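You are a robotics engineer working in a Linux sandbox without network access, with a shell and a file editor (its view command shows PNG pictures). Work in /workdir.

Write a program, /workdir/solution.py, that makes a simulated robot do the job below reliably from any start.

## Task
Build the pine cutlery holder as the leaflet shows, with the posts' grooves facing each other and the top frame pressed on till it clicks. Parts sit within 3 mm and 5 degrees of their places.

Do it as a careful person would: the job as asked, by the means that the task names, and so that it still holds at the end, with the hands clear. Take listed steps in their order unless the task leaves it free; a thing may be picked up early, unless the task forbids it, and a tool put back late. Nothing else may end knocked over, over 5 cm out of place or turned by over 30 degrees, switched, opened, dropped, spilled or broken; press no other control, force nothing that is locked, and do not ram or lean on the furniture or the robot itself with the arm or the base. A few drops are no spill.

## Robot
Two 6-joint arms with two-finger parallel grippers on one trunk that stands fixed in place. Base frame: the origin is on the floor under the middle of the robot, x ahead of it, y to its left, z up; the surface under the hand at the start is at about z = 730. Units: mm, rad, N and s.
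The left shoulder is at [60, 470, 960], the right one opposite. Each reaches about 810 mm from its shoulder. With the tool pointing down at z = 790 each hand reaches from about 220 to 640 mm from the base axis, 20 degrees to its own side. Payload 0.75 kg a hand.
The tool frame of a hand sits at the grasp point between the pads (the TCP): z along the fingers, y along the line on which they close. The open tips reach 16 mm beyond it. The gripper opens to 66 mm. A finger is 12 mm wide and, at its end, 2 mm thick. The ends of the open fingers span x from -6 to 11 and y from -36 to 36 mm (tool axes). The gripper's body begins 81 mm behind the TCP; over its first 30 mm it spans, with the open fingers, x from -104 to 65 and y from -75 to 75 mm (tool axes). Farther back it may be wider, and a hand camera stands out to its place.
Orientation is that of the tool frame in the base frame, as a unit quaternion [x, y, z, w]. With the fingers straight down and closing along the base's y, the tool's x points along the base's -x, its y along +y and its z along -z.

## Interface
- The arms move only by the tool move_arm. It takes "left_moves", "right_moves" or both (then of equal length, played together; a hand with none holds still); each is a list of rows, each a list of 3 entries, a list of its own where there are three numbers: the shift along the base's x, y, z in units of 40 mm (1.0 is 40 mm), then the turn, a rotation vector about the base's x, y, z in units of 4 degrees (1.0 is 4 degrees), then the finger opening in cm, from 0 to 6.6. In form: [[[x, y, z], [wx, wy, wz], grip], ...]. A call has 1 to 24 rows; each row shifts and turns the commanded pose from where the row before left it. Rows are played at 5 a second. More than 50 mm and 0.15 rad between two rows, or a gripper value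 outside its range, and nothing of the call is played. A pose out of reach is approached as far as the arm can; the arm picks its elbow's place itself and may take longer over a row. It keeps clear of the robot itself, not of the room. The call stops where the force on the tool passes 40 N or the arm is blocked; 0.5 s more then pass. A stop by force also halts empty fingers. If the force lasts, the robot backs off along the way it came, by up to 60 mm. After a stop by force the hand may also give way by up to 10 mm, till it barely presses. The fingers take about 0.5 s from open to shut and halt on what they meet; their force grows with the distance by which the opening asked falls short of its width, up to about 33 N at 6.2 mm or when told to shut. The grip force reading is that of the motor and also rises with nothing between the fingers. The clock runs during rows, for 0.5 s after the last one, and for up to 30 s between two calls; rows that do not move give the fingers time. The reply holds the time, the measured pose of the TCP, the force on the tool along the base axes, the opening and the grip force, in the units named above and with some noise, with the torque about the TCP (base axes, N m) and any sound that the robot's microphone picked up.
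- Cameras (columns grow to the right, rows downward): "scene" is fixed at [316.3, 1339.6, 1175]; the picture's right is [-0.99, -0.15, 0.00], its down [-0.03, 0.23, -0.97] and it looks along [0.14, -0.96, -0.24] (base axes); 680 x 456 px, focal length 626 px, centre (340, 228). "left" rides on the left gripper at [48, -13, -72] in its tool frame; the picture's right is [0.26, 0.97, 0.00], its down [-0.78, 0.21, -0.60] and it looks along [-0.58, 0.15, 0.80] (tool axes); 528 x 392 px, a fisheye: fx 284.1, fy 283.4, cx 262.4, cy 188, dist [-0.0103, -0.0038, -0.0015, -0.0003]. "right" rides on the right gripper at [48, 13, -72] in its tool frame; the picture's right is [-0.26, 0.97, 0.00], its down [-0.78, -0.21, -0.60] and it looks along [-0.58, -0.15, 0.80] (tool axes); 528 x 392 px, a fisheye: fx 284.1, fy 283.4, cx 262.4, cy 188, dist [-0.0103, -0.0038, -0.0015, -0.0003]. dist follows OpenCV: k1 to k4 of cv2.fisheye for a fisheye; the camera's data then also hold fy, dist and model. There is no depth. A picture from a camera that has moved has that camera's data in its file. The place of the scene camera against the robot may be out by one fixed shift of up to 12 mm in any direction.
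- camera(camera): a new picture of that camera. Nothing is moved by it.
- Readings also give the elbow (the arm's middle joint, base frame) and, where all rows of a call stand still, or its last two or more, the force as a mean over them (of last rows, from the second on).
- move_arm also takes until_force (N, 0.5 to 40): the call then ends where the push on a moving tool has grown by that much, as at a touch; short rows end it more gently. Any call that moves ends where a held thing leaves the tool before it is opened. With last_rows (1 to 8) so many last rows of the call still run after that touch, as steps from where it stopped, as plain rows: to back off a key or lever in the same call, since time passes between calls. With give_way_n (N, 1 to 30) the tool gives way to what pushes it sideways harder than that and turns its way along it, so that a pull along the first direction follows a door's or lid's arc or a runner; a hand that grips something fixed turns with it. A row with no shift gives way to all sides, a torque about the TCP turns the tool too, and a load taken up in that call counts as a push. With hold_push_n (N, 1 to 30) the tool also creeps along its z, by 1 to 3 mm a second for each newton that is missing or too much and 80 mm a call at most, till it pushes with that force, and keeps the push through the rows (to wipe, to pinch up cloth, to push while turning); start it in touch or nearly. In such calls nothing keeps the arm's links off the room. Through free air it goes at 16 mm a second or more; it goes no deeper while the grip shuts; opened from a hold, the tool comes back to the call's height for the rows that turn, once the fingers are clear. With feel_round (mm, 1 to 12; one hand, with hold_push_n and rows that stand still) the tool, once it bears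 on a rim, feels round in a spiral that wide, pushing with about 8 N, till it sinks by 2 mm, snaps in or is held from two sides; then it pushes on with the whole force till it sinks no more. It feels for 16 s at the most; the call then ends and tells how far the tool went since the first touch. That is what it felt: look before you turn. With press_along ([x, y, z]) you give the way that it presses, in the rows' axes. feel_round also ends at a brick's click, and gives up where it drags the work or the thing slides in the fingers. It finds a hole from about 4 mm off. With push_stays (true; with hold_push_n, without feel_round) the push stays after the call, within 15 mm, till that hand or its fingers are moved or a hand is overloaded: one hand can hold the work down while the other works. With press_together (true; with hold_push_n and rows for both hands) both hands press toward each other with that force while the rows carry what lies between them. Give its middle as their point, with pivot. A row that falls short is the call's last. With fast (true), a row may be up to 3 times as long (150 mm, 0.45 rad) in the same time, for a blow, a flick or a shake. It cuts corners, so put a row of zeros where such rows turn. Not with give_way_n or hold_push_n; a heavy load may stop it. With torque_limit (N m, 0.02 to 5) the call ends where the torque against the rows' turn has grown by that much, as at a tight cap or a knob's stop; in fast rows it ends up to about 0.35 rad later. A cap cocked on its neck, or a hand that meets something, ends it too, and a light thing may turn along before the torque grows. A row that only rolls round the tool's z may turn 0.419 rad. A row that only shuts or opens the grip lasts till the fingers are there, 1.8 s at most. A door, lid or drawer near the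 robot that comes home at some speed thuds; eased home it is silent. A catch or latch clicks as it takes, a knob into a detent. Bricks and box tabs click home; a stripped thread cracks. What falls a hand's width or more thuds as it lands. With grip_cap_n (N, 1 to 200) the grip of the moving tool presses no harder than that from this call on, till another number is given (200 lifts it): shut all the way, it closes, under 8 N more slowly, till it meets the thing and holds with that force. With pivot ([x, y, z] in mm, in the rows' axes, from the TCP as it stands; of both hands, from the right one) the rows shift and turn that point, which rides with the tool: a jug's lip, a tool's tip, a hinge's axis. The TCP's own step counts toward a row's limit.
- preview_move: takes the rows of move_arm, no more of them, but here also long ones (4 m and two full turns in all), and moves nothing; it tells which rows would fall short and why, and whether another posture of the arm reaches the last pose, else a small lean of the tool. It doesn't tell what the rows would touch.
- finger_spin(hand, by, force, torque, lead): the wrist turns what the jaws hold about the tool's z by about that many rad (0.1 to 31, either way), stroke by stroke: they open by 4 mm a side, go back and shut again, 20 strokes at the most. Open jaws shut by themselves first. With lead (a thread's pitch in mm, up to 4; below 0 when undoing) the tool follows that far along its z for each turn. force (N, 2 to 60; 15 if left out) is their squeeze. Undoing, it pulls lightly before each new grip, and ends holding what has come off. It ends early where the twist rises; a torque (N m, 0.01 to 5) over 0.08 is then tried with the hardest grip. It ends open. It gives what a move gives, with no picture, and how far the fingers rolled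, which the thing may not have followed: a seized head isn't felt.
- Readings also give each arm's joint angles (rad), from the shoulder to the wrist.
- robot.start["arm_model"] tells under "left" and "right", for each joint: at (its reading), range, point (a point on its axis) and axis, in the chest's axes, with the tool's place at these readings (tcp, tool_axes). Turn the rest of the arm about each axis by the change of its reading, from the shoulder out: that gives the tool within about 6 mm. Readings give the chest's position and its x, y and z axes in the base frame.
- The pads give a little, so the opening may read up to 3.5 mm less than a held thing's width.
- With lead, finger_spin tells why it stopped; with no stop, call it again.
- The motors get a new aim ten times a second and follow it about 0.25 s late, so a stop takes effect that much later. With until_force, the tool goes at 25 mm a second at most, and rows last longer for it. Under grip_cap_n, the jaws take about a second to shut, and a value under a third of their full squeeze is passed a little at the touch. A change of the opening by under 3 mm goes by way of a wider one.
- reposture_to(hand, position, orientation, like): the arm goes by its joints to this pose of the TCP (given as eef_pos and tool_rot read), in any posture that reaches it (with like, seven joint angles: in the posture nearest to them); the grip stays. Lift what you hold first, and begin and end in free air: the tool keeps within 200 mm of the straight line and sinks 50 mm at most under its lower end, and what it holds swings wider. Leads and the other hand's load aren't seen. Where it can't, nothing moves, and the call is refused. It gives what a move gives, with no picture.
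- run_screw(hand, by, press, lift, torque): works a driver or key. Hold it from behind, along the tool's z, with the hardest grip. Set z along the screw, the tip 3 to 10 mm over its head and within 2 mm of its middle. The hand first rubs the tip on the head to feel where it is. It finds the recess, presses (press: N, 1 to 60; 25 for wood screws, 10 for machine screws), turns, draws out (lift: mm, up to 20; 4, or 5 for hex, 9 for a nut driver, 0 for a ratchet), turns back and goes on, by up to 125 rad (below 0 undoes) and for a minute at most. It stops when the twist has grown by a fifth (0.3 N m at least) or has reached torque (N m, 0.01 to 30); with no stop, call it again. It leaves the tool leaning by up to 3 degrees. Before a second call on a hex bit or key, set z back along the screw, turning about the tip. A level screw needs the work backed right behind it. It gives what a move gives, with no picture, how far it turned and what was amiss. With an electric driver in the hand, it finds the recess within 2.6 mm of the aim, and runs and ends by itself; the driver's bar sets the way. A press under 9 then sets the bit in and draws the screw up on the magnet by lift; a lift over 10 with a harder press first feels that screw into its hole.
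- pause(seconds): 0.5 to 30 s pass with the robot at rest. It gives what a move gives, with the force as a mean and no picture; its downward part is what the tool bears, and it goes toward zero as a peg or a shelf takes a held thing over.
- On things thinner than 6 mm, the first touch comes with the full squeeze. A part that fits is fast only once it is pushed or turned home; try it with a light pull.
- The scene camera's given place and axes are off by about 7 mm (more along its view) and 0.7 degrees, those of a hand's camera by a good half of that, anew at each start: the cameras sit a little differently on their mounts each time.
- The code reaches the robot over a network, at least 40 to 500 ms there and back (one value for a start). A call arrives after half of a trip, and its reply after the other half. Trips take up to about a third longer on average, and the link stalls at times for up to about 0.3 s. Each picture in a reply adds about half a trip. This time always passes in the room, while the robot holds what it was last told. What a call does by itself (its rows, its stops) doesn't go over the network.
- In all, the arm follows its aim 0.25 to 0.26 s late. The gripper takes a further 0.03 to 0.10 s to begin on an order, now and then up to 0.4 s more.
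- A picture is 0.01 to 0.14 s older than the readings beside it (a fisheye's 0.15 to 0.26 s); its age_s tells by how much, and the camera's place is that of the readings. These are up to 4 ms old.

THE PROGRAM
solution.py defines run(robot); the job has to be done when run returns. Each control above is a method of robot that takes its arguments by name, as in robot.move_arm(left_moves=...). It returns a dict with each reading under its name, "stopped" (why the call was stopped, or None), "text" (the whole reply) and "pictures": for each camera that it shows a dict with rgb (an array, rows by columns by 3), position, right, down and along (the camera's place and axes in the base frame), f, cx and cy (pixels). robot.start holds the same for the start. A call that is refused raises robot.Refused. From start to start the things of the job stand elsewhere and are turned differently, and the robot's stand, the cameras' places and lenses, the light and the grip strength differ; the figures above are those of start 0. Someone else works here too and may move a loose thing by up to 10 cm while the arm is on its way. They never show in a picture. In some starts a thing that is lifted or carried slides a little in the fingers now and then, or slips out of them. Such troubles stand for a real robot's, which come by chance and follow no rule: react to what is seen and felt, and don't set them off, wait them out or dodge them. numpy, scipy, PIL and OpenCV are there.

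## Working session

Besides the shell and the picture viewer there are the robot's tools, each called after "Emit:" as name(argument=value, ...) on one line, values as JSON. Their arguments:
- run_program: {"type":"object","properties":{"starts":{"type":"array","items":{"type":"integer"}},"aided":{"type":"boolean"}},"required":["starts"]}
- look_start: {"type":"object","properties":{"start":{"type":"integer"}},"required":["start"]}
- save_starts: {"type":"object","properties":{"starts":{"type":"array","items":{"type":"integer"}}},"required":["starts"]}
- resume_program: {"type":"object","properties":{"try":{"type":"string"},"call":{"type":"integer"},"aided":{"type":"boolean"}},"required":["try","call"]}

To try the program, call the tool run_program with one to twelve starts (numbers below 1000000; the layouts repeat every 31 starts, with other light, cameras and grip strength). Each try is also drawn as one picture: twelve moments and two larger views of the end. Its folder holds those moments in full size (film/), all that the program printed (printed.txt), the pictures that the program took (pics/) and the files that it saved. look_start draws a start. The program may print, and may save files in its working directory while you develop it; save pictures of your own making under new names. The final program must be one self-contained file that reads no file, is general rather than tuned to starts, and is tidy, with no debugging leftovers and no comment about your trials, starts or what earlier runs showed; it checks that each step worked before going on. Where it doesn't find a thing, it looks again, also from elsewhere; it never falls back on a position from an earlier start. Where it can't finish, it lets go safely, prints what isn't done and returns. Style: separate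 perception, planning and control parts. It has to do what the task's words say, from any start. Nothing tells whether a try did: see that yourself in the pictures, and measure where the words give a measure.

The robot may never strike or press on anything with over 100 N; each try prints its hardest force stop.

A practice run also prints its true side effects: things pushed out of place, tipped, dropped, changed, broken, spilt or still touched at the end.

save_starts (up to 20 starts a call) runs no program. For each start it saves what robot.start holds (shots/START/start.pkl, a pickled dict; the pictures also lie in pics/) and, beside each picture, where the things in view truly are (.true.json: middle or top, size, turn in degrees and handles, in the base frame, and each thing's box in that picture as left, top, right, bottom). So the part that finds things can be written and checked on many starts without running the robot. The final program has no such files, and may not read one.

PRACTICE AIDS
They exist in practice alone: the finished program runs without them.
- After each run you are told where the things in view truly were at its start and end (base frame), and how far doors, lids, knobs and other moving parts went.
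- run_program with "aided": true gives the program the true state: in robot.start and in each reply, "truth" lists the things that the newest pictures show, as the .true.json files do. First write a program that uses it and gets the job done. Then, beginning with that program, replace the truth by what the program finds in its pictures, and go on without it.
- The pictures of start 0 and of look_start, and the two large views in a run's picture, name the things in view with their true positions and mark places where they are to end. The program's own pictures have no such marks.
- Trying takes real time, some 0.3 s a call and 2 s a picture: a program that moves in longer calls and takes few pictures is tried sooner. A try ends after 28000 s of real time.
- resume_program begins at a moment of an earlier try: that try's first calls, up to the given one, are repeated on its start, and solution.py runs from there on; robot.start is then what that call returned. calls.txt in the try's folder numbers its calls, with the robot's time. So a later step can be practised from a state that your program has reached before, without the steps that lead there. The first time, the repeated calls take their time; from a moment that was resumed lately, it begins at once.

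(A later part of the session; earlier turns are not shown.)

```bash
cd /workdir/dev; ls; wc -l src/*.py hook.py hooks.py; cat src/a_geometry.py src/b_kit.py
```

```text
__pycache__
an1.py
an2.py
an3.py
blocks.py
build.py
crop.py
d.sh
ed.py
enters.py
hook.py
hooks.py
jj.py
kin.py
kit0.py
lib.py
old_control.py
overview.py
pick.py
replay.py
resume.txt
sheet.py
show.py
simple.py
src
src_024
src_026
startposes.pkl
t1.py
t10.py
t11.py
t12.py
t13.py
t14.py
t15.py
t16.py
t17.py
t18.py
t2.py
t20.py
t21.py
t22.py
t23.py
t24.py
t25.py
t26.py
t27.py
t28.py
t29.py
t3.py
t30.py
t31.py
t32.py
t33.py
t34.py
t35.py
t36.py
t37.py
t38.py
t39.py
t4.py
t40.py
t5.py
t6.py
t7.py
t8.py
t9.py
tools.py
vis0.py
x1.py
x2.py
x3.py
x4.py
x5.py
x6.py
x7.py
x8.py
x9.py
zoom.py
   170 src/a_geometry.py
   242 src/b_kit.py
   567 src/c_perception.py
   383 src/d_planning.py
   206 src/e_control.py
   375 src/f_job.py
     2 hook.py
    94 hooks.py
  2039 total
"""Builds the pine cutlery holder: four posts, two wide panels, three narrow panels, the top frame.

Parts of this file: geometry, the kit's shapes, perception, planning, control, and the job itself.
Units are mm, rad and N; poses are 4 x 4 matrices in the robot's base frame unless said otherwise.
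"""
import collections
import functools
import itertools

import cv2
import numpy as np
from scipy.spatial import ConvexHull
from scipy.spatial.transform import Rotation

# ======================================================================================
# Geometry
# ======================================================================================

SIDES = ('left', 'right')
OTHER = {'left': 'right', 'right': 'left'}
SIGN = {'left': 1, 'right': -1}
X, Y, Z = np.eye(3)
DEG = np.pi / 180


def turn(vector):
    return Rotation.from_rotvec(vector).as_matrix()


def turn_vector(matrix):
    return Rotation.from_matrix(matrix).as_rotvec()


def about(axis, angle):
    """The rotation (or rotations) about the x, y or z axis."""
    result = np.tile(np.eye(3), np.shape(angle) + (1, 1))
    i, j = (axis + 1) % 3, (axis + 2) % 3
    result[..., i, i] = result[..., j, j] = np.cos(angle)
    result[..., j, i], result[..., i, j] = np.sin(angle), -np.sin(angle)
    return result


def about_y(angle):
    return about(1, angle)


def about_z(angle):
    return about(2, angle)


def pose(position=(0, 0, 0), rotation=np.eye(3)):
    result = np.eye(4)
    result[:3, :3], result[:3, 3] = rotation, position
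    return result


def upright(x, y, z, yaw=0.0):
    return pose((x, y, z), about_z(yaw))


def nudge(step):
    """The pose (or poses) made of a shift and a rotation vector."""
    step = np.asarray(step, float)
    result = np.tile(np.eye(4), step.shape[:-1] + (1, 1))
    result[..., :3, :3], result[..., :3, 3] = turn(step[..., 3:]), step[..., :3]
    return result


def invert(frame):
    return pose(-frame[:3, :3].T @ frame[:3, 3], frame[:3, :3].T)


def carry(frame, points):
    return points @ np.swapaxes(frame[..., :3, :3], -1, -2) + (frame[:, None, :3, 3] if frame.ndim == 3 else frame[:3, 3])


def offset(first, second):
    """The shift and the rotation vector that lead from one pose to another, in the axes of the first."""
    step = invert(first) @ second
    return np.r_[step[:3, 3], turn_vector(step[:3, :3])]


def raised(frame, height):
    return pose(Z * height) @ frame


def yaw_of(frame):
    return np.arctan2(frame[1, 0], frame[0, 0])


def tilt_of(frame):
    return np.arccos(np.clip(frame[2, 2], -1, 1))


def wrap(angle, period=2 * np.pi):
    return (angle + period / 2) % period - period / 2


def blend(first, second, share):
    """The pose that lies that share of the straight way from the first to the second."""
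    rotation = turn(share * turn_vector(second[:3, :3] @ first[:3, :3].T)) @ first[:3, :3]
    return pose(first[:3, 3] + share * (second[:3, 3] - first[:3, 3]), rotation)


def twists_of(frame):
    """How shifts along and turns about a frame's axes move the space: columns of (velocity at 0, spin)."""
    axes = frame[:3, :3]
    return np.block([[axes, np.cross(frame[:3, 3], axes.T).T], [np.zeros((3, 3)), axes]])


def hand_pose(position, heading=0.0, lean=0.0):
    """Fingers down, closing across the heading, their tips leaning forward along it."""
    return pose(position, about_z(heading) @ about_y(np.pi - lean))


SHOULDER = {side: np.array([60.0, 470.0 * SIGN[side], 960.0]) for side in SIDES}
UPPER_ARM, FOREARM, HAND = np.array([60.0, 0.0, 300.0]), 300.0, 200.0


def arm_chain(side, joints):
    """The tool's pose, and each joint's axis and a point on it."""
    s = -SIGN[side]
    upper = about_z(s * joints[0]) @ about_y(joints[1])
    elbow = SHOULDER[side] + upper @ UPPER_ARM
    fore = upper @ about_y(joints[2])
    wrist = elbow + FOREARM * fore[:, 2]
    hand = fore @ about_z(s * joints[3]) @ about_y(joints[4])
    axes = np.array([s * Z, upper[:, 1], upper[:, 1], s * fore[:, 2], hand[:, 1], s * hand[:, 2]])
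    points = np.array([SHOULDER[side], SHOULDER[side], elbow, wrist, wrist, wrist])
    return pose(wrist + HAND * hand[:, 2], hand @ about_z(s * joints[5])), axes, points


def tool_at(side, joints):
    return arm_chain(side, joints)[0]


def joints_for(side, tool):
    """The joint angles, elbow up, that put the tool there (or many tools); a stretched arm if it is too far."""
    s = -SIGN[side]
    x, y, z = np.moveaxis(wrist_of(side, tool), -1, 0)
    upper, crook = np.linalg.norm(UPPER_ARM), np.arctan2(UPPER_ARM[0], UPPER_ARM[2])
    bend = np.arccos(np.clip((x * x + y * y + z * z - upper ** 2 - FOREARM ** 2) / (2 * upper * FOREARM), -1, 1))
    waist = np.arctan2(y, x)
    shoulder = np.arctan2(np.hypot(x, y), z) - np.arctan2(FOREARM * np.sin(bend), upper + FOREARM * np.cos(bend)) - crook
    rest = about_y(-shoulder - bend - crook) @ about_z(-waist) @ tool[..., :3, :3]
    return np.stack([s * waist, shoulder, bend + crook, s * np.arctan2(rest[..., 1, 2], rest[..., 0, 2]),
                     np.arccos(np.clip(rest[..., 2, 2], -1, 1)), s * np.arctan2(rest[..., 2, 1], -rest[..., 2, 0])], -1)


def wrist_of(side, tool):
    """The way from the shoulder to the wrist."""
    return tool[..., :3, 3] - HAND * tool[..., :3, 2] - SHOULDER[side]


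def bearing(side, point):
    """The heading from the shoulder to a point."""
    return np.arctan2(point[1] - SHOULDER[side][1], point[0] - SHOULDER[side][0])


def nearer_side(point):
    return min(SIDES, key=lambda side: np.linalg.norm(point - SHOULDER[side]))


def camera_mount(side):
    """The hand camera's nominal pose in the tool frame (x right, y down, z along its view)."""
    s = SIGN[side]
    axes = np.array([[.2567 * s, .9665, 0], [-.775, .2058 * s, -.5975], [-.5775, .1533 * s, .8018]]).T
    return pose((48.5, -12.7 * s, -73.0), turn(turn_vector(axes)))


# ======================================================================================
# The kit's and the gripper's shapes
# ======================================================================================

PINE, WALNUT, GREY = 1, 2, 3
TABLE_Z, BOARD_THICKNESS, BASE_THICKNESS = 730.0, 8.0, 20.0
HOLE_X, HOLE_Y = 62.0, 37.0
TENON, POST_TOP, DOWEL_TOP, PANEL_HEIGHT, RIB_TOP = 13.0, 101.0, 109.0, 87.5, 77.5


class Shape:
    """A rigid thing made of boxes (x0, x1, y0, y1, z0, z1, material), as the cameras see it.

    Its edges are sampled as points with directions, grouped in short runs; its faces as spots with
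    a material. Round holes add rings of edge; blanks are boxes that hide things but show no edges.
    """

    def __init__(self, boxes, step=2.0, rings=(), blanks=()):
        self.low, self.high = self.corners(boxes)
        self.materials = np.array([box[6] for box in boxes])
        lines = self.straight_edges(step) + [self.ring(*ring) for ring in rings]
        self.points = np.concatenate([points for points, _ in lines])
        self.directions = np.concatenate([directions for _, directions in lines])
        self.line = np.concatenate([np.full(len(points), k) for k, (points, _) in enumerate(lines)])
        bits = np.concatenate([np.arange(len(points)) // (4 if np.ptp(directions, axis=0).max() == 0 else 2)
                               for points, directions in lines])
        self.run = np.unique(self.line * 1000 + bits, return_inverse=True)[1]
        self.spots, self.spot_materials = self.face_spots(4 * step)
        self.low, self.high = self.corners(list(boxes) + list(blanks))
        self.skin = self.skin_points()
        self.size = np.linalg.norm(self.skin[:, :2], axis=1).max()

    @staticmethod
    def corners(boxes):
        spans = np.array([box[:6] for box in boxes], float).reshape(-1, 3, 2)
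        return spans.min(2), spans.max(2)

    def material_at(self, points):
        inside = ((points[:, None] > self.low) & (points[:, None] < self.high)).all(2)
        return (inside * self.materials).max(1)

    def straight_edges(self, step):
        """The pieces of the boxes' edges along which the surface folds or changes its material."""
        lines = []
        for a, along in enumerate(np.eye(3)):
            first, second = np.roll(along, 1), np.roll(along, 2)
            places = {(u, v) for low, high in zip(self.low, self.high)
                      for u in (low @ first, high @ first) for v in (low @ second, high @ second)}
            stations = np.arange(self.low[:, a].min() + .513 * step, self.high[:, a].max() - .3 * step, step)
            for u, v in sorted(places):
                points = u * first + v * second + stations[:, None] * along
                around = np.array([self.material_at(points + .05 * (i * first + j * second))
                                   for i in (-1, 1) for j in (-1, 1)])
                solid = (around > 0).sum(0)
                shows = (solid % 2 == 1) | ((solid == 2) & (2 * around.max(0) != around.sum(0)))
                if shows.sum() > 1:
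                    lines.append((points[shows], np.tile(along, (shows.sum(), 1))))
        return lines

    @staticmethod
    def ring(centre, radius):
        angles = np.arange(20) * np.pi / 10
        outward = np.c_[np.cos(angles), np.sin(angles), 0 * angles]
        return np.array(centre) + radius * outward, np.cross(Z, outward)

    def face_spots(self, step):
        spots, materials = [], []
        for low, high, material in zip(self.low, self.high, self.materials):
            counts = np.maximum(1, np.round((high - low) / step)).astype(int)
            grids = [low[a] + (np.arange(counts[a]) + .5) / counts[a] * (high[a] - low[a]) for a in range(3)]
            for a, face in [(a, face) for a in range(3) for face in (low[a] - .02, high[a] + .02)]:
                points = np.array(list(itertools.product(*[[face] if b == a else grids[b] for b in range(3)])))
                points = points[(self.material_at(points) == 0) & (points[:, 2] > 0)]
                spots.append(points)
                materials.append(np.full(len(points), material))
        return np.concatenate(spots), np.concatenate(materials)

    def skin_points(self, step=8.0):
        """A coarse lattice on the boxes' faces, for keeping clear of them."""
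        points = []
        for low, high in zip(self.low, self.high):
            lattice = np.array(list(itertools.product(*[np.linspace(a, b, int(2 + (b - a) / step)) for a, b in zip(low, high)])))
            points.append(lattice[((lattice == low) | (lattice == high)).any(1)])
        points = np.concatenate(points)
        return points[np.unique(np.round(points / 6), axis=0, return_index=True)[1]]

    def hides(self, eye, points):
        """Which points (in this shape's frame) it hides from the eye."""
        rays = points - eye
        rays[np.abs(rays) < 1e-9] = 1e-9
        first, second = (self.low + .08 - eye) / rays[:, None], (self.high - .08 - eye) / rays[:, None]
        enter, leave = np.minimum(first, second).max(2), np.maximum(first, second).min(2)
        return ((enter < leave) & (enter < 1) & (leave > 0)).any(1)

    def distance(self, points):
        """How far the points (in this shape's frame) are from it."""
        gaps = np.maximum(0, np.maximum(self.low - points[:, None], points[:, None] - self.high))
        return np.sqrt((gaps ** 2).sum(2).min(1))


def holed_base(half=5.7):
    x0, x1, y0, y1 = HOLE_X - half, HOLE_X + half, HOLE_Y - half, HOLE_Y + half
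    slabs = [(-80, 80, -y0, y0), (-80, 80, y1, 55), (-80, 80, -55, -y1)]
    slabs += [(u, v, s * y0, s * y1) for s in (-1, 1) for u, v in ((-80, -x1), (-x0, x0), (x1, 80))]
    return [slab + (0, BASE_THICKNESS, PINE) for slab in slabs] + [(-80, 80, -55, 55, 0, 6, PINE)]


BASE = Shape(holed_base())
# A post's grooves open to its own +x and +y.
POST = Shape([box + (TENON, POST_TOP, WALNUT) for box in
              ((-9, 3.9, -9, 3.9), (3.9, 9, -9, -3.5), (-9, -3.5, 3.9, 9), (3.5, 9, 3.5, 9))]
             + [(-5, 5, -5, 5, 0, TENON, PINE)], step=1.5, blanks=[(-4, 4, -4, 4, POST_TOP, DOWEL_TOP)])
# A wide panel's ribs stand out to its own +y.
WIDE_PANEL = Shape([(-57.5, 57.5, -3, 3, 0, PANEL_HEIGHT, PINE)]
                   + [(s * 3.5, s * 8.3, 3, 8, 0, RIB_TOP, WALNUT) for s in (-1, 1)])
NARROW_PANEL = Shape([(-32.5, 32.5, -3, 3, 0, PANEL_HEIGHT, PINE)])
FRAME = Shape([box + (0, 10, WALNUT) for s in (-1, 1) for box in ((-73, 73, s * 27, s * 47), (s * 53, s * 73, -27, 27))]
              + [(-6, 6, -27, 27, 0, 28, WALNUT)],
              rings=[((i * HOLE_X, j * HOLE_Y, 10), 4.0) for i in (-1, 1) for j in (-1, 1)])

# How the kit comes packed: each part's shape and its (x, y, yaw) on its board.
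POST_RACK = [(POST, x, -85, yaw * DEG) for x, yaw in ((-100, 90), (-34, 0), (32, -90), (98, 90))] \
    + [(WIDE_PANEL, 0, y, np.pi) for y in (0, 85)]
PANEL_RACK = [(NARROW_PANEL, -75, y, 0) for y in (-85, 0, 85)]


def board_with(rack):
    holders = []
    for shape, x, y, _ in rack:
        half_x, half_y, top = {POST: (13, 13, 21), WIDE_PANEL: (50, 10, 26), NARROW_PANEL: (39, 10, 26)}[shape]
        holders.append((x - half_x, x + half_x, y - half_y, y + half_y, BOARD_THICKNESS, top))
    shape = Shape([(-145, 145, -135, 135, 0, BOARD_THICKNESS, GREY)], step=4.0, blanks=holders)
    free = shape.distance(shape.spots + 4 * Z) > 3
    shape.spots, shape.spot_materials = shape.spots[free], shape.spot_materials[free]
    shape.skin = shape.skin[shape.skin[:, 2] > 20]
    return shape


POST_BOARD, PANEL_BOARD = board_with(POST_RACK), board_with(PANEL_RACK)


Gate = collections.namedtuple('Gate', 'height play')


class Place:
    """Where a part belongs.

    Its slots are the part's right poses there, and its mates the points of the part's foot that enter
    the fit. On their way down they pass gates, each at a height above the slot and with a play along the
    part's x and y. The stops are the heights just above each gate, and one just within the last.
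    """

    def __init__(self, name, shape, slots, mates, gates, clicks=False):
        self.name, self.shape, self.slots, self.clicks = name, shape, slots, clicks
        self.mates = np.array([(x, y, 0.0) for x, y in mates])
        self.gates = [Gate(height, np.array(play)) for height, *play in gates]
        self.mouth = self.gates[-1].height
        self.stops = [gate.height + 3.5 for gate in self.gates] + [self.mouth - 3]
        self.hover = self.stops[0]


def slots_at(x, y, z, *yaws):
    return [upright(x, y, z, yaw * DEG) for yaw in yaws]


def ends(half):
    return [(-half, 0), (half, 0)]


CORNERS = ((-1, -1), (1, -1), (1, 1), (-1, 1))
POST_FOOT, POST_HEIGHT, DOWEL = BASE_THICKNESS - TENON, POST_TOP - TENON, DOWEL_TOP - POST_TOP
ANY = 9.0       # the play along an axis that a gate leaves free
BETWEEN_POSTS = [(POST_HEIGHT + DOWEL, 1.8, ANY), (POST_HEIGHT, ANY, .55)]
# The leaflet's steps, each with the places on the base that it fills.
LEAFLET = [
    [Place('corner post', POST, slots_at(i * HOLE_X, j * HOLE_Y, POST_FOOT, 90 * k), [(0, 0)], [(TENON, .75, .75)])
     for k, (i, j) in enumerate(CORNERS)],
    [Place('wide panel', WIDE_PANEL, slots_at(0, j * HOLE_Y, BASE_THICKNESS, 90 + 90 * j), ends(55.5), BETWEEN_POSTS) for j in (-1, 1)],
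    [Place('end panel', NARROW_PANEL, slots_at(i * HOLE_X, 0, BASE_THICKNESS, 90, -90), ends(30.5), BETWEEN_POSTS) for i in (-1, 1)],
    [Place('divider', NARROW_PANEL, slots_at(0, 0, BASE_THICKNESS, 90, -90), ends(31), [(PANEL_HEIGHT, 1.5, ANY), (RIB_TOP, ANY, .55)])],
    [Place('top frame', FRAME, slots_at(0, 0, BASE_THICKNESS + POST_HEIGHT, 0, 180),
           [(i * HOLE_X, j * HOLE_Y) for i, j in CORNERS], [(DOWEL, 1.4, 1.4)], clicks=True)]]
# The places on the boards, for a part that has to be put back.
PACKING = {shape: Place('part to put back', shape, [], mates, [gate]) for shape, mates, gate in (
    (POST, [(0, 0)], (TENON, .75, .75)), (WIDE_PANEL, ends(30), (18, ANY, .55)),
    (NARROW_PANEL, ends(30.5), (18, .8, .55)), (FRAME, [(0, 0)], (DOWEL, ANY, ANY)))}

# A finger in the tool frame, with y counted outward from its pad: convex pieces, and the straight
# edges that its own hand's camera sees against the background.
FINGER_PIECES = [
    np.array([(-1.5, 0, 16), (8, 0, 16), (8.5, 2, 16), (-1.5, 2, 16), (-26, 7, -53), (-26, 30, -50), (17, 5.5, -38), (19.7, 26, -39)]),
    np.array([(x, y, z) for x, z in ((14, -35), (21, -38), (26.5, -46), (26.5, -60), (14, -60)) for y in (6, 30)]),
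    np.array(list(itertools.product((-26, 24), (7, 30), (-53, -81))))]
FINGER_EDGES = [((-1.05, 0, 16.07), (-26.12, 6.97, -52.64)), ((7.81, 0, 16.2), (-1.75, -.1, 15.87)),
                ((8.54, 1.9, 16.72), (19.7, 26.23, -38.98))]
PADS = pose(8 * Z)
# The rest of the gripper: its body with the bracket, and the camera.
HAND_PIECES = [np.array(list(itertools.product((-45, 45), (-75, 75), (-81, -111)))),
               np.array(list(itertools.product((-125, -45), (-35, 35), (-81, -135)))),
               np.array(list(itertools.product((-35, 35), (-35, 35), (-111, -230)))),
               np.array(list(itertools.product((35, 70), (-32, 32), (-66, -111))))]


def gripper_pieces(opening):
    fingers = [(piece + Y * opening / 2) * (1, s, 1) for piece in FINGER_PIECES for s in (-1, 1)]
    return fingers, HAND_PIECES


@functools.cache
def gripper_faces(opening):
    """The gripper's convex pieces as their faces' planes, the fingers' first, and all their corners."""
    pieces = sum(gripper_pieces(opening), [])
    return [np.unique(ConvexHull(piece).equations.round(3), axis=0) for piece in pieces], np.concatenate(pieces)


def fingers_hide(eye, points, opening, margin=1.0):
    """Which points (in the tool frame) the fingers hide from the eye, or nearly."""
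    rays, hidden = points - eye, np.zeros(len(points), bool)
    ends = 1 - 3 * margin / np.linalg.norm(rays, axis=1)
    for faces in gripper_faces(round(2 * opening) / 2)[0][:2 * len(FINGER_PIECES)]:
        rates = rays @ faces[:, :3].T
        crossings = (margin - faces[:, :3] @ eye - faces[:, 3]) / (rates + 1e-12)
        hidden |= np.where(rates < 0, crossings, 0).max(1) < np.minimum(np.where(rates > 0, crossings, 1).min(1), ends)
    return hidden


def finger_outline(opening):
    """Points on both fingers' edges, the edges' directions, and a point inside the finger of each."""
    shares = np.linspace(.15, .85, 16)[:, None]
    edges = [(np.array([*edge, (0, 12, -25)]) + Y * opening / 2) * (1, s, 1) for edge in FINGER_EDGES for s in (-1, 1)]
    return (np.concatenate([a + shares * (b - a) for a, b, _ in edges]),
            np.repeat([(b - a) / np.linalg.norm(b - a) for a, b, _ in edges], len(shares), axis=0),
            np.repeat([inside for _, _, inside in edges], len(shares), axis=0))


def between_corners(piece, count):
    """Points on the lines between all corners of a convex piece."""
    first, second = np.triu_indices(len(piece), 1)
    shares = np.linspace(0, 1, count)[:, None, None]
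    return (piece[first] * shares + piece[second] * (1 - shares)).reshape(-1, 3)
```

```bash
cd /workdir/dev; cat src/d_planning.py
```

```text
# ======================================================================================
# Planning
# ======================================================================================

JOINT_LOW, JOINT_HIGH = np.array([-2.9, -1.7, .57, -2.9, .45, -2.9]), np.array([2.9, 1.19, 2.9, 2.9, 2.1, 2.9])
EASY_REACH, HOPELESS = 585.0, 12.0
DAB_LIFT = 26.0                                     # how far the command goes up between two tries at a fit
TRAVEL_Z = TABLE_Z + POST_FOOT + DOWEL_TOP + 25     # whatever travels stays above this height
FINGER_ROOM = 11.0                                  # between an open finger and the part that it takes


def reaches(side, tools):
    joints = joints_for(side, tools)
    return ((joints > JOINT_LOW) & (joints < JOINT_HIGH)).all(-1)


def strain(wrist):
    """The cost of having the wrist that far from the shoulder."""
    distance = np.linalg.norm(wrist, axis=-1)
    return (np.maximum(0, distance - 560) / 40) ** 2 + np.maximum(0, distance - 586) / 3


def capped(cost):
    """A cost that grows ever more slowly, up to that of what cannot be done."""
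    return HOPELESS - HOPELESS / (1 + cost / HOPELESS)


def lifted(side, tool, height):
    """The tool raised, and drawn in towards the shoulder where the arm would not reach otherwise."""
    wrist = wrist_of(side, raised(tool, height))
    limit, out = max(EASY_REACH, np.linalg.norm(wrist_of(side, tool))), np.linalg.norm(wrist[:2])
    excess = max(0, out - np.sqrt(limit ** 2 - wrist[2] ** 2))
    return pose((*(-wrist[:2] * excess / out), height)) @ tool


def view_of(side, target, swing, distance, hang):
    """A pose from which the hand's camera sees a point in the part of its picture that the fingers leave free."""
    ahead = carry(camera_mount(side), distance * np.array([0, -.24, .97]))
    heading = bearing(side, target) + swing - SIGN[side] * 15 * DEG
    tools = [hand_pose(target, heading, lean * DEG) @ pose(-ahead) for lean in range(0, 36, 5)]
    tools = [lifted(side, tool, max(0, TRAVEL_Z + hang - tool[2, 3])) for tool in tools]
    return min(tools, key=lambda tool: strain(wrist_of(side, tool)))


class Grasps:
    """The ways to hold a shape: the tool's poses in its frame, the widths between the pads, and costs.

    Each is given by the point at which the tool's axis meets the shape's top, the headings, how deep
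    the fingertips go, and the width. All come with every lean that the part allows. A grasp costs
    more if the hand's camera has neither of the part's lower corners in view.
    """

    def __init__(self, ways, most_lean, lift_out, corner=0.0):
        options = [(hand_pose(point, heading * DEG, lean * DEG) @ pose((-2, 0, depth - 16)), width,
                    (lean / 25) ** 2 * (1 if lean > 0 else 1.5) + extra)
                   for point, headings, depth, width, extra in ways for heading in headings
                   for lean in range(-30, most_lean + 1, 5)]
        self.tools, self.widths, self.costs = (np.array(column) for column in zip(*options))
        self.lift_out = lift_out
        if corner:
            rays = np.array([carry(invert(tool), np.outer((-1, 1), corner * X)) for tool in self.tools]) - camera_mount('left')[:3, 3]
            angles = np.sort(np.arctan2(-rays[..., 0], rays[..., 2]), axis=1) / DEG
            self.costs += np.minimum(np.maximum(0, np.abs(angles - 12) - 6) / 6 + (0, .4), 1).min(1)


GRASPS = {POST: Grasps([((0, 0, 86), (0, 90, 180, 270), 16, 18, 0)], 45, 20, 3),
          WIDE_PANEL: Grasps([((x, 0, PANEL_HEIGHT), (0, 180), 26, 6, abs(x) / 200) for x in (-37, -27, 27, 37)], 30, 25, 57.5),
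          NARROW_PANEL: Grasps([((x, 0, PANEL_HEIGHT), (0, 180), 26, 6, abs(x) / 200) for x in (-11, 0, 11)], 30, 25, 32.5),
          FRAME: Grasps([((0, 0, 28), (90, 270), 21, 12, 0), ((0, 0, 28), (0, 180), 13, 54, .5)], 30, 12)}


def opening_for(width):
    return min(66.0, width + 2 * FINGER_ROOM)


def gaps_to(tools, opening, cloud):
    """How near the gripper comes to each point of a cloud in any of the poses."""
    local = (cloud - tools[:, None, :3, 3]) @ tools[:, :3, :3]
    near = (np.abs(local - (-25, 0, -105)) < (115, 90, 135)).all(2)
    gaps = np.full(near.shape, np.inf)
    gaps[near] = np.min([(local[near] @ faces[:, :3].T + faces[:, 3]).max(1) for faces in gripper_faces(opening)[0]], axis=0)
    return gaps.min(0)


# A panel that is hard to reach can be tipped in its rack: the turns of the grasp in its frame, and their costs.
TIPPINGS = [(pose(), 0.0)] + [(pose(rotation=about(0, sign * 3 * DEG)) @ pose(70 * Z) @ pose(rotation=about(0, sign * more * DEG)) @ pose(-70 * Z), cost)
                              for more, cost in ((0, 1.5), (3, 4.0)) for sign in (-1, 1)]


class Transfer:
    """One way to take a part to a place: by which arm, with which grasp, into which slot of which holder.

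    The tool comes to the part in the pose `pickup`, which is the grasp unless the part is tipped.
    """

    def __init__(self, side, part, holder, place, slot, index, cost, tipping=pose()):
        self.side, self.part, self.holder, self.place, self.slot, self.cost = side, part, holder, place, slot, cost
        self.grasp, self.width = GRASPS[part.shape].tools[index], GRASPS[part.shape].widths[index]
        self.pickup = tipping @ self.grasp
        self.blockers = self.origin = None

    def turn_back(self):
        """Makes this a transfer to where the part was taken from."""
        self.place, (self.holder, self.slot) = PACKING[self.part.shape], self.origin


class Push:
    """A push with the shut fingertips against a side of the base, and how the base should go under it."""

    GYRATION, TIP_RADIUS, TIP_HEIGHT, RUN_UP = 70.0, 8.0, 11.0, 12.0

    def __init__(self, normal, depth, offset, length):
        self.normal = normal
        self.point = -depth * normal + offset * np.cross(Z, normal)
        lever = np.cross(self.point, normal)[2] / self.GYRATION
        travel = length / (1 + lever ** 2) / 4
        half = upright(0, 0, 0, travel * lever / self.GYRATION / 2)
        self.motion = np.array([np.linalg.matrix_power(half @ pose(travel * normal) @ half, k) for k in range(5)])

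    def track(self, base):
        """Where the fingers' axis passes the height of the base's top, from the run-up to the end."""
        centre = self.point - self.TIP_RADIUS * self.normal + BASE_THICKNESS * Z
        return np.r_[[carry(base, centre - self.RUN_UP * self.normal)], carry(base @ self.motion, centre[None])[:, 0]]

    def tools(self, base, heading, lean):
        tips = 16 - (BASE_THICKNESS - self.TIP_HEIGHT - 5 * np.sin(abs(lean))) / np.cos(lean)
        return np.array([hand_pose(point, heading, lean) @ pose((-3, 0, -tips)) for point in self.track(base)])


PUSHES = [Push(sign * normal, depth, offset, length)
          for normal, depth, offsets in ((X, 80, (-42, -20, 0, 20, 42)), (Y, 55, (-66, -42, -20, 0, 20, 42, 66)))
          for sign in (-1, 1) for offset in offsets for length in (15, 30, 55, 90)]
BASE_RIM = np.array([(x, y, 0) for x in np.linspace(-80, 80, 9) for y in np.linspace(-55, 55, 7) if abs(x) == 80 or abs(y) == 55])
BOARD_CORNERS = np.array([(145 * i, 135 * j, 0) for i, j in CORNERS])


class Planner:
    """Chooses transfers and pushes for the kit as it stands.

    The strip of table that the boards and the base cover at first is the room to work in: in front of
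    it the table may end, and behind it other things stand.
    """

    def __init__(self, kit):
        self.kit, self.scene = kit, kit.scene
        covered = np.concatenate([carry(self.scene.pose(board), BOARD_CORNERS) for board in kit.boards]
                                 + [carry(self.scene.pose(kit.base), BASE_RIM)])
        self.front, self.back = covered[:, 0].min(), covered[:, 0].max()
        self.dead_ends = []

    # ---- keeping clear

    def obstacles(self, places=()):
        """A cloud of points on all that stands on the table or is to fill the places, and each point's owner."""
        things = [(body, carry(self.scene.pose(body), body.shape.skin)) for body in self.scene.bodies() if body.parent not in SIDES]
        things += [(place, carry(self.scene.pose(self.kit.base) @ place.slots[0], place.shape.skin)) for place in places]
        return np.concatenate([cloud for _, cloud in things]), np.repeat([owner for owner, _ in things], [len(cloud) for _, cloud in things])

    def in_room(self, tools, opening):
        x, _, z = carry(tools, gripper_faces(opening)[1]).reshape(-1, 3).T
        height = z - TABLE_Z
        return height.min() > 2 and (x - self.back < np.where(height < 90, 45, 75 + .5 * height)).all()

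    def blockers(self, side, tools, opening, obstacles, margin=5.0):
        """What is in the gripper's way in these poses and as it rises from the first and the last; None is the room."""
        tools = np.array(list(tools) + [lifted(side, tools[end], height) for end in {0, len(tools) - 1} for height in (20, 45, 75)])
        cloud, owners = obstacles
        return set(owners[gaps_to(tools, opening, cloud) < margin]) | (set() if self.in_room(tools, opening) else {None})

    # ---- transfers

    def pick_costs(self, side, part):
        """The cost of taking the part with each of its grasps, and how it is best tipped for that."""
        grasps = GRASPS[part.shape]
        racked = part.shape is not POST and part.parent in self.kit.boards
        tippings, extras = (np.array(column) for column in zip(*TIPPINGS[:None if racked else 1]))
        tools = self.scene.pose(part) @ tippings[:, None] @ grasps.tools
        clear = raised(tools, grasps.lift_out)
        costs = np.where(reaches(side, tools) & reaches(side, clear), extras[:, None] + strain(wrist_of(side, clear)), np.inf)
        return grasps.costs + costs.min(0), tippings[costs.argmin(0)]

    def transfers(self, part, place):
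        """All that the arms can reach, cheapest first."""
        options, base = [], self.kit.base
        for side, slot in itertools.product(SIDES, place.slots):
            tools = self.scene.pose(base) @ slot @ GRASPS[part.shape].tools
            high, (picks, tippings) = raised(tools, place.hover), self.pick_costs(side, part)
            twist = np.abs(joints_for(side, high)[:, 5]) + np.abs(joints_for(side, self.scene.pose(part) @ GRASPS[part.shape].tools)[:, 5])
            costs = picks + strain(wrist_of(side, high)) + .02 * twist ** 2
            options += [Transfer(side, part, base, place, slot, index, costs[index], tippings[index])
                        for index in np.flatnonzero(reaches(side, tools) & reaches(side, raised(high, DAB_LIFT - 10)) & np.isfinite(costs))]
        return sorted(options, key=lambda transfer: transfer.cost)

    def is_free(self, transfer, obstacles, absent):
        if transfer.blockers is None:
            side, opening = transfer.side, opening_for(transfer.width)
            tools = self.scene.pose(transfer.part) @ transfer.pickup, self.scene.pose(transfer.holder) @ transfer.slot @ transfer.grasp
            transfer.blockers = set().union(*(self.blockers(side, [tool], opening, obstacles) for tool in tools))
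        return transfer.blockers <= absent

    def plan_transfer(self):
        """The first of the cheapest sequence of transfers for the leaflet's present step, or None."""
        places = self.kit.steps_left()[0]
        parts, obstacles = self.kit.spare(places[0].shape), self.obstacles(places)
        options = {pair: self.transfers(*pair) for pair in itertools.product(parts, places)}

        @functools.cache
        def finish(taken, empty):
            outcomes = [(HOPELESS * len(empty) * (1 + .1 * len(empty)), None)]
            for part, place in [(part, place) for part, place in options if part not in taken and place in empty]:
                absent = taken | empty | {part}
                transfer = next((option for option in options[part, place] if self.is_free(option, obstacles, absent)), None)
                if transfer:
                    far = np.linalg.norm(carry(self.scene.pose(self.kit.base), transfer.slot[:3, 3]) - SHOULDER[transfer.side])
                    cost = capped(transfer.cost) * (1 + .1 * len(empty)) - 3e-4 * far * len(empty)
                    outcomes.append((cost + finish(taken | {part}, empty - {place})[0], transfer))
            return min(outcomes, key=lambda outcome: outcome[0])

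        return finish(frozenset(), frozenset(places))[1]

    # ---- bringing the base within reach

    def awkwardness(self, bases, rest):
        """For each pose of the base, about what the next transfer would cost, and a share of those after it."""
        total = np.zeros(len(bases))
        for number, places in enumerate(self.kit.steps_left()):
            parts = self.kit.spare(places[0].shape)
            costs = np.full((len(parts), len(places), len(bases)), np.inf)
            for side in SIDES if parts else ():
                picks = np.array([self.pick_costs(side, part)[0] for part in parts])
                useful = picks.min(0) < min(picks.min(1).max() + 3, HOPELESS)
                for k, slot in [(k, slot) for k, place in enumerate(places) for slot in place.slots if useful.any()]:
                    tools = raised(slot, places[k].hover) @ GRASPS[places[k].shape].tools[useful]
                    wrists = carry(bases, tools[:, :3, 3] - HAND * tools[:, :3, 2]) - SHOULDER[side]
                    backward = ((tools[:, :3, 0] @ bases[:, :2, :3].transpose(0, 2, 1)) * wrists[..., :2]).sum(2) > 350
                    costs[:, k] = np.minimum(costs[:, k], (picks[:, None, useful] + strain(wrists) + 9 * backward).min(2))
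            orders = np.array(list(itertools.permutations(range(len(parts)), len(places))))
            if len(orders):
                chosen = capped(costs)[orders, np.arange(len(places))]
                total += (.12 * chosen.sum(1) if number else rest * chosen.sum(1) + (1 - rest) * chosen.min(1)).min(0)
        for count, dead_end in self.dead_ends:
            if count == len(self.kit.filled):
                total += HOPELESS * (np.linalg.norm(carry(bases, BASE_RIM) - carry(dead_end, BASE_RIM), axis=2).max(1) < 25)
        return total

    def shun(self):
        """Notes that the next part cannot be fitted with the base where it is."""
        self.dead_ends.append((len(self.kit.filled), self.scene.pose(self.kit.base)))

    def crowding(self, bases):
        """The cost of the base coming near a board or the ends of the room."""
        rims = carry(bases, BASE_RIM)
        gaps = [(np.abs(carry(invert(self.scene.pose(board)), rims)[..., :2]) - BOARD_CORNERS[2, :2]).max(2).min(1) - 7
                for board in self.kit.boards] + [rims[..., 0].min(1) - self.front, self.back - rims[..., 0].max(1)]
        return .01 * (np.minimum(gaps, 0) ** 2).sum(0)

    def slides(self, effort, count=200):
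        """The ways along which the base could slide to better poses, and what each would gain."""
        base = self.scene.pose(self.kit.base)
        steps = np.array(list(itertools.product(range(-180, 181, 12), range(-96, 97, 8), range(-168, 169, 12))), float)

        def moved(steps):
            bases = np.tile(base, steps.shape[:-1] + (1, 1))
            bases[..., :3, :3] = about_z(steps[..., 2] * DEG) @ base[:3, :3]
            bases[..., :2, 3] += steps[..., :2]
            return bases

        steps = steps[self.crowding(moved(steps)) < 1]
        gains = (self.awkwardness(base[None], .5) - self.awkwardness(moved(steps), .5) - self.crowding(moved(steps))
                 - effort - np.abs(steps) @ (.001, .001, .004))
        best = np.argsort(-gains)[:(gains > 0).sum()]
        best = best[np.unique((len(best) * np.linspace(0, 1, count, endpoint=False) ** 3).astype(int))] if len(best) else best
        shares = np.linspace(0, 1, 9)[:, None]
        bulges = np.array(list(itertools.product((0, 18, 36), (0, -18, 18, -36, 36), [0])))[:, None] * np.sin(np.pi * shares) ** .5
        ways = moved(steps[best, None, None] * shares + bulges)
        squeezes = self.crowding(ways.reshape(-1, 4, 4)).reshape(ways.shape[:3]).max(2) - self.crowding(base[None])
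        squeezes = 2 * np.maximum(squeezes, 0) + .003 * np.abs(bulges).sum(2).max(1)
        return ways[np.arange(len(best)), squeezes.argmin(1)], gains[best] - squeezes.min(1)

    def plan_slide(self, effort):
        """A fitted part to slide the base by, as a transfer to its own place, and the base's way; or None."""
        ways, gains = self.slides(effort)
        ways, gains, options = ways[gains > 0], gains[gains > 0], []
        cloud, owners = obstacles = self.obstacles()
        aside = np.isin(owners, self.scene.family(self.kit.base), invert=True)
        for side, (place, part) in itertools.product(SIDES, self.kit.filled.items() if len(ways) else ()):
            picks = self.pick_costs(side, part)[0] + .5 * (part.shape is POST)
            for index in np.flatnonzero(picks < 6):
                handle = Transfer(side, part, self.kit.base, place, self.kit.slots[part], index, picks[index])
                tools = ways @ handle.slot @ handle.grasp
                steady = np.abs(np.diff(joints_for(side, tools), axis=1)).max((1, 2)) < 1
                merits = (gains - .15 * (handle.cost + strain(wrist_of(side, tools)).max(1))) * steady * reaches(side, raised(tools, 20)).all(1)
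                options += [(merits[k], handle, ways[k]) for k in np.argsort(-merits)[:3] if merits[k] > 0]
        for _, handle, way in sorted(options, key=lambda option: -option[0]):
            if self.is_free(handle, obstacles, {handle.part}) and not self.blockers(
                    handle.side, way @ handle.slot @ handle.grasp, opening_for(handle.width), (cloud[aside], owners[aside]), 10):
                return handle, way
        return None

    def push_by(self, push, obstacles):
        """The arm and the tool's poses for a push, or None if no arm can make it."""
        base, options = self.scene.pose(self.kit.base), []
        for side, swing, lean in itertools.product(SIDES, range(-150, 151, 30), range(-30, 41, 10)):
            tools = push.tools(base, bearing(side, base[:3, 3]) + swing * DEG, lean * DEG)
            if reaches(side, tools).all():
                options.append(((lean / 25) ** 2 + (swing / 120) ** 2 + strain(wrist_of(side, tools)).max(), side, tools))
        others = tuple(column[obstacles[1] != self.kit.base] for column in obstacles)
        return next(((side, tools) for _, side, tools in sorted(options, key=lambda option: option[0])
                     if not self.blockers(side, tools, 0.0, others, margin=10)), None)

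    def plan_push(self, depth=4, beam=50, effort=.4):
        """The first push of the best short series, with its arm and poses; None if the base is best left alone."""
        motions = np.array([push.motion[1:] for push in PUSHES])
        points = np.array([push.point for push in PUSHES])
        bases, spent, firsts = self.scene.pose(self.kit.base)[None], np.zeros(1), None
        stay, merits = (self.awkwardness(bases, .1) + self.crowding(bases))[0], np.full(len(PUSHES), np.inf)
        for _ in range(depth):
            paths = (bases[:, None, None] @ motions).reshape(-1, 4, 4, 4)
            far = np.min([np.linalg.norm((carry(bases, points) - SHOULDER[side])[..., :2], axis=2) for side in SIDES], axis=0)
            spent = (spent[:, None] + effort + (np.maximum(0, far - 640) / 30) ** 2).ravel() \
                + self.crowding(paths.reshape(-1, 4, 4)).reshape(-1, 4).max(1)
            bases, firsts = paths[:, -1], np.arange(len(PUSHES)) if firsts is None else np.repeat(firsts, len(PUSHES))
            order = np.argsort(spent)
            cells = np.round(np.c_[bases[:, :2, 3] / 8, bases[:, :2, 0] * 10][order])
            keep = order[np.unique(cells, axis=0, return_index=True)[1]]
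            keep = keep[spent[keep] < stay]
            if not len(keep):
                break
            totals = spent[keep] + self.awkwardness(bases[keep], .1)
            np.minimum.at(merits, firsts[keep], totals)
            keep = keep[np.argsort(totals)[:beam]]
            bases, spent, firsts = bases[keep], spent[keep], firsts[keep]
        obstacles = self.obstacles()
        for index in np.argsort(merits)[:(merits < stay - effort).sum()]:
            way = self.push_by(PUSHES[index], obstacles)
            if way:
                return PUSHES[index], *way
        return None


class Aim:
    """Where to try a fit next, given that the pictures may be a little off and which tries were blocked.

    A miss is the part's shift and turn from its seat. Guesses at the pictures' error are in x, y and yaw.
    """

    LEVEL = [0, 1, 5]

    def __init__(self, place):
        self.place, self.play = place, np.min([gate.play for gate in place.gates], axis=0)
        scale = np.repeat((1, 2.2, 4), (350, 400, 250))[:, None] * (*(.25 + .2 * self.play), .25 / max(np.abs(place.mates).max(), 30))
        self.guesses = np.random.default_rng(1).normal(size=scale.shape) * scale
        self.weights, self.point, self.tolerance = np.ones(len(scale)), np.zeros(3), .7

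    def at(self, height):
        return np.array([*self.point[:2], height, 0, 0, self.point[2]])

    def shares(self, errors, play):
        """How far each mate is off as a share of the play."""
        mates = self.place.mates[:, 1::-1] * (-1, 1)
        return np.abs((errors[..., None, :2] + errors[..., None, 2:] * mates) / play).max(-1)

    @staticmethod
    def chance(shares, blur):
        return 1 / (1 + np.exp(np.clip((shares - 1) / blur, -30, 30)))

    def allows(self, gate, miss):
        """Whether the part is lined up well enough to try the gate. Each no makes the next yes easier."""
        good = max(self.shares(miss[self.LEVEL] - self.point, gate.play).max(), np.abs(miss[3:5]).max() / (2 * DEG)) < self.tolerance
        self.tolerance += .08 * (not good)
        return good

    def blocked_at(self, gate, before, after):
        """Learns from a blocked try. The mate that caught is likely the one that came to rest nearest the gate."""
        errors = before[self.LEVEL] - self.guesses
        caught = np.exp(-np.abs(carry(nudge(after), self.place.mates)[:, 2] - gate.height) / .8) + 1e-6
        caught /= caught.sum()
        self.weights *= 1 - .85 * self.chance(self.shares(errors, gate.play), .3) @ caught
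        if gate.play[1] == ANY:
            self.weights *= 1 + .6 * np.sign(errors[:, 0]) * (np.sign(self.place.mates[:, 0]) @ caught)
        tries = np.r_[np.zeros((1, 3)), self.guesses[::3]]
        chances = self.chance(self.shares(tries[:, None] - self.guesses, self.play).max(-1), .35)
        self.point, self.tolerance = tries[(chances @ self.weights).argmax()], .8
```

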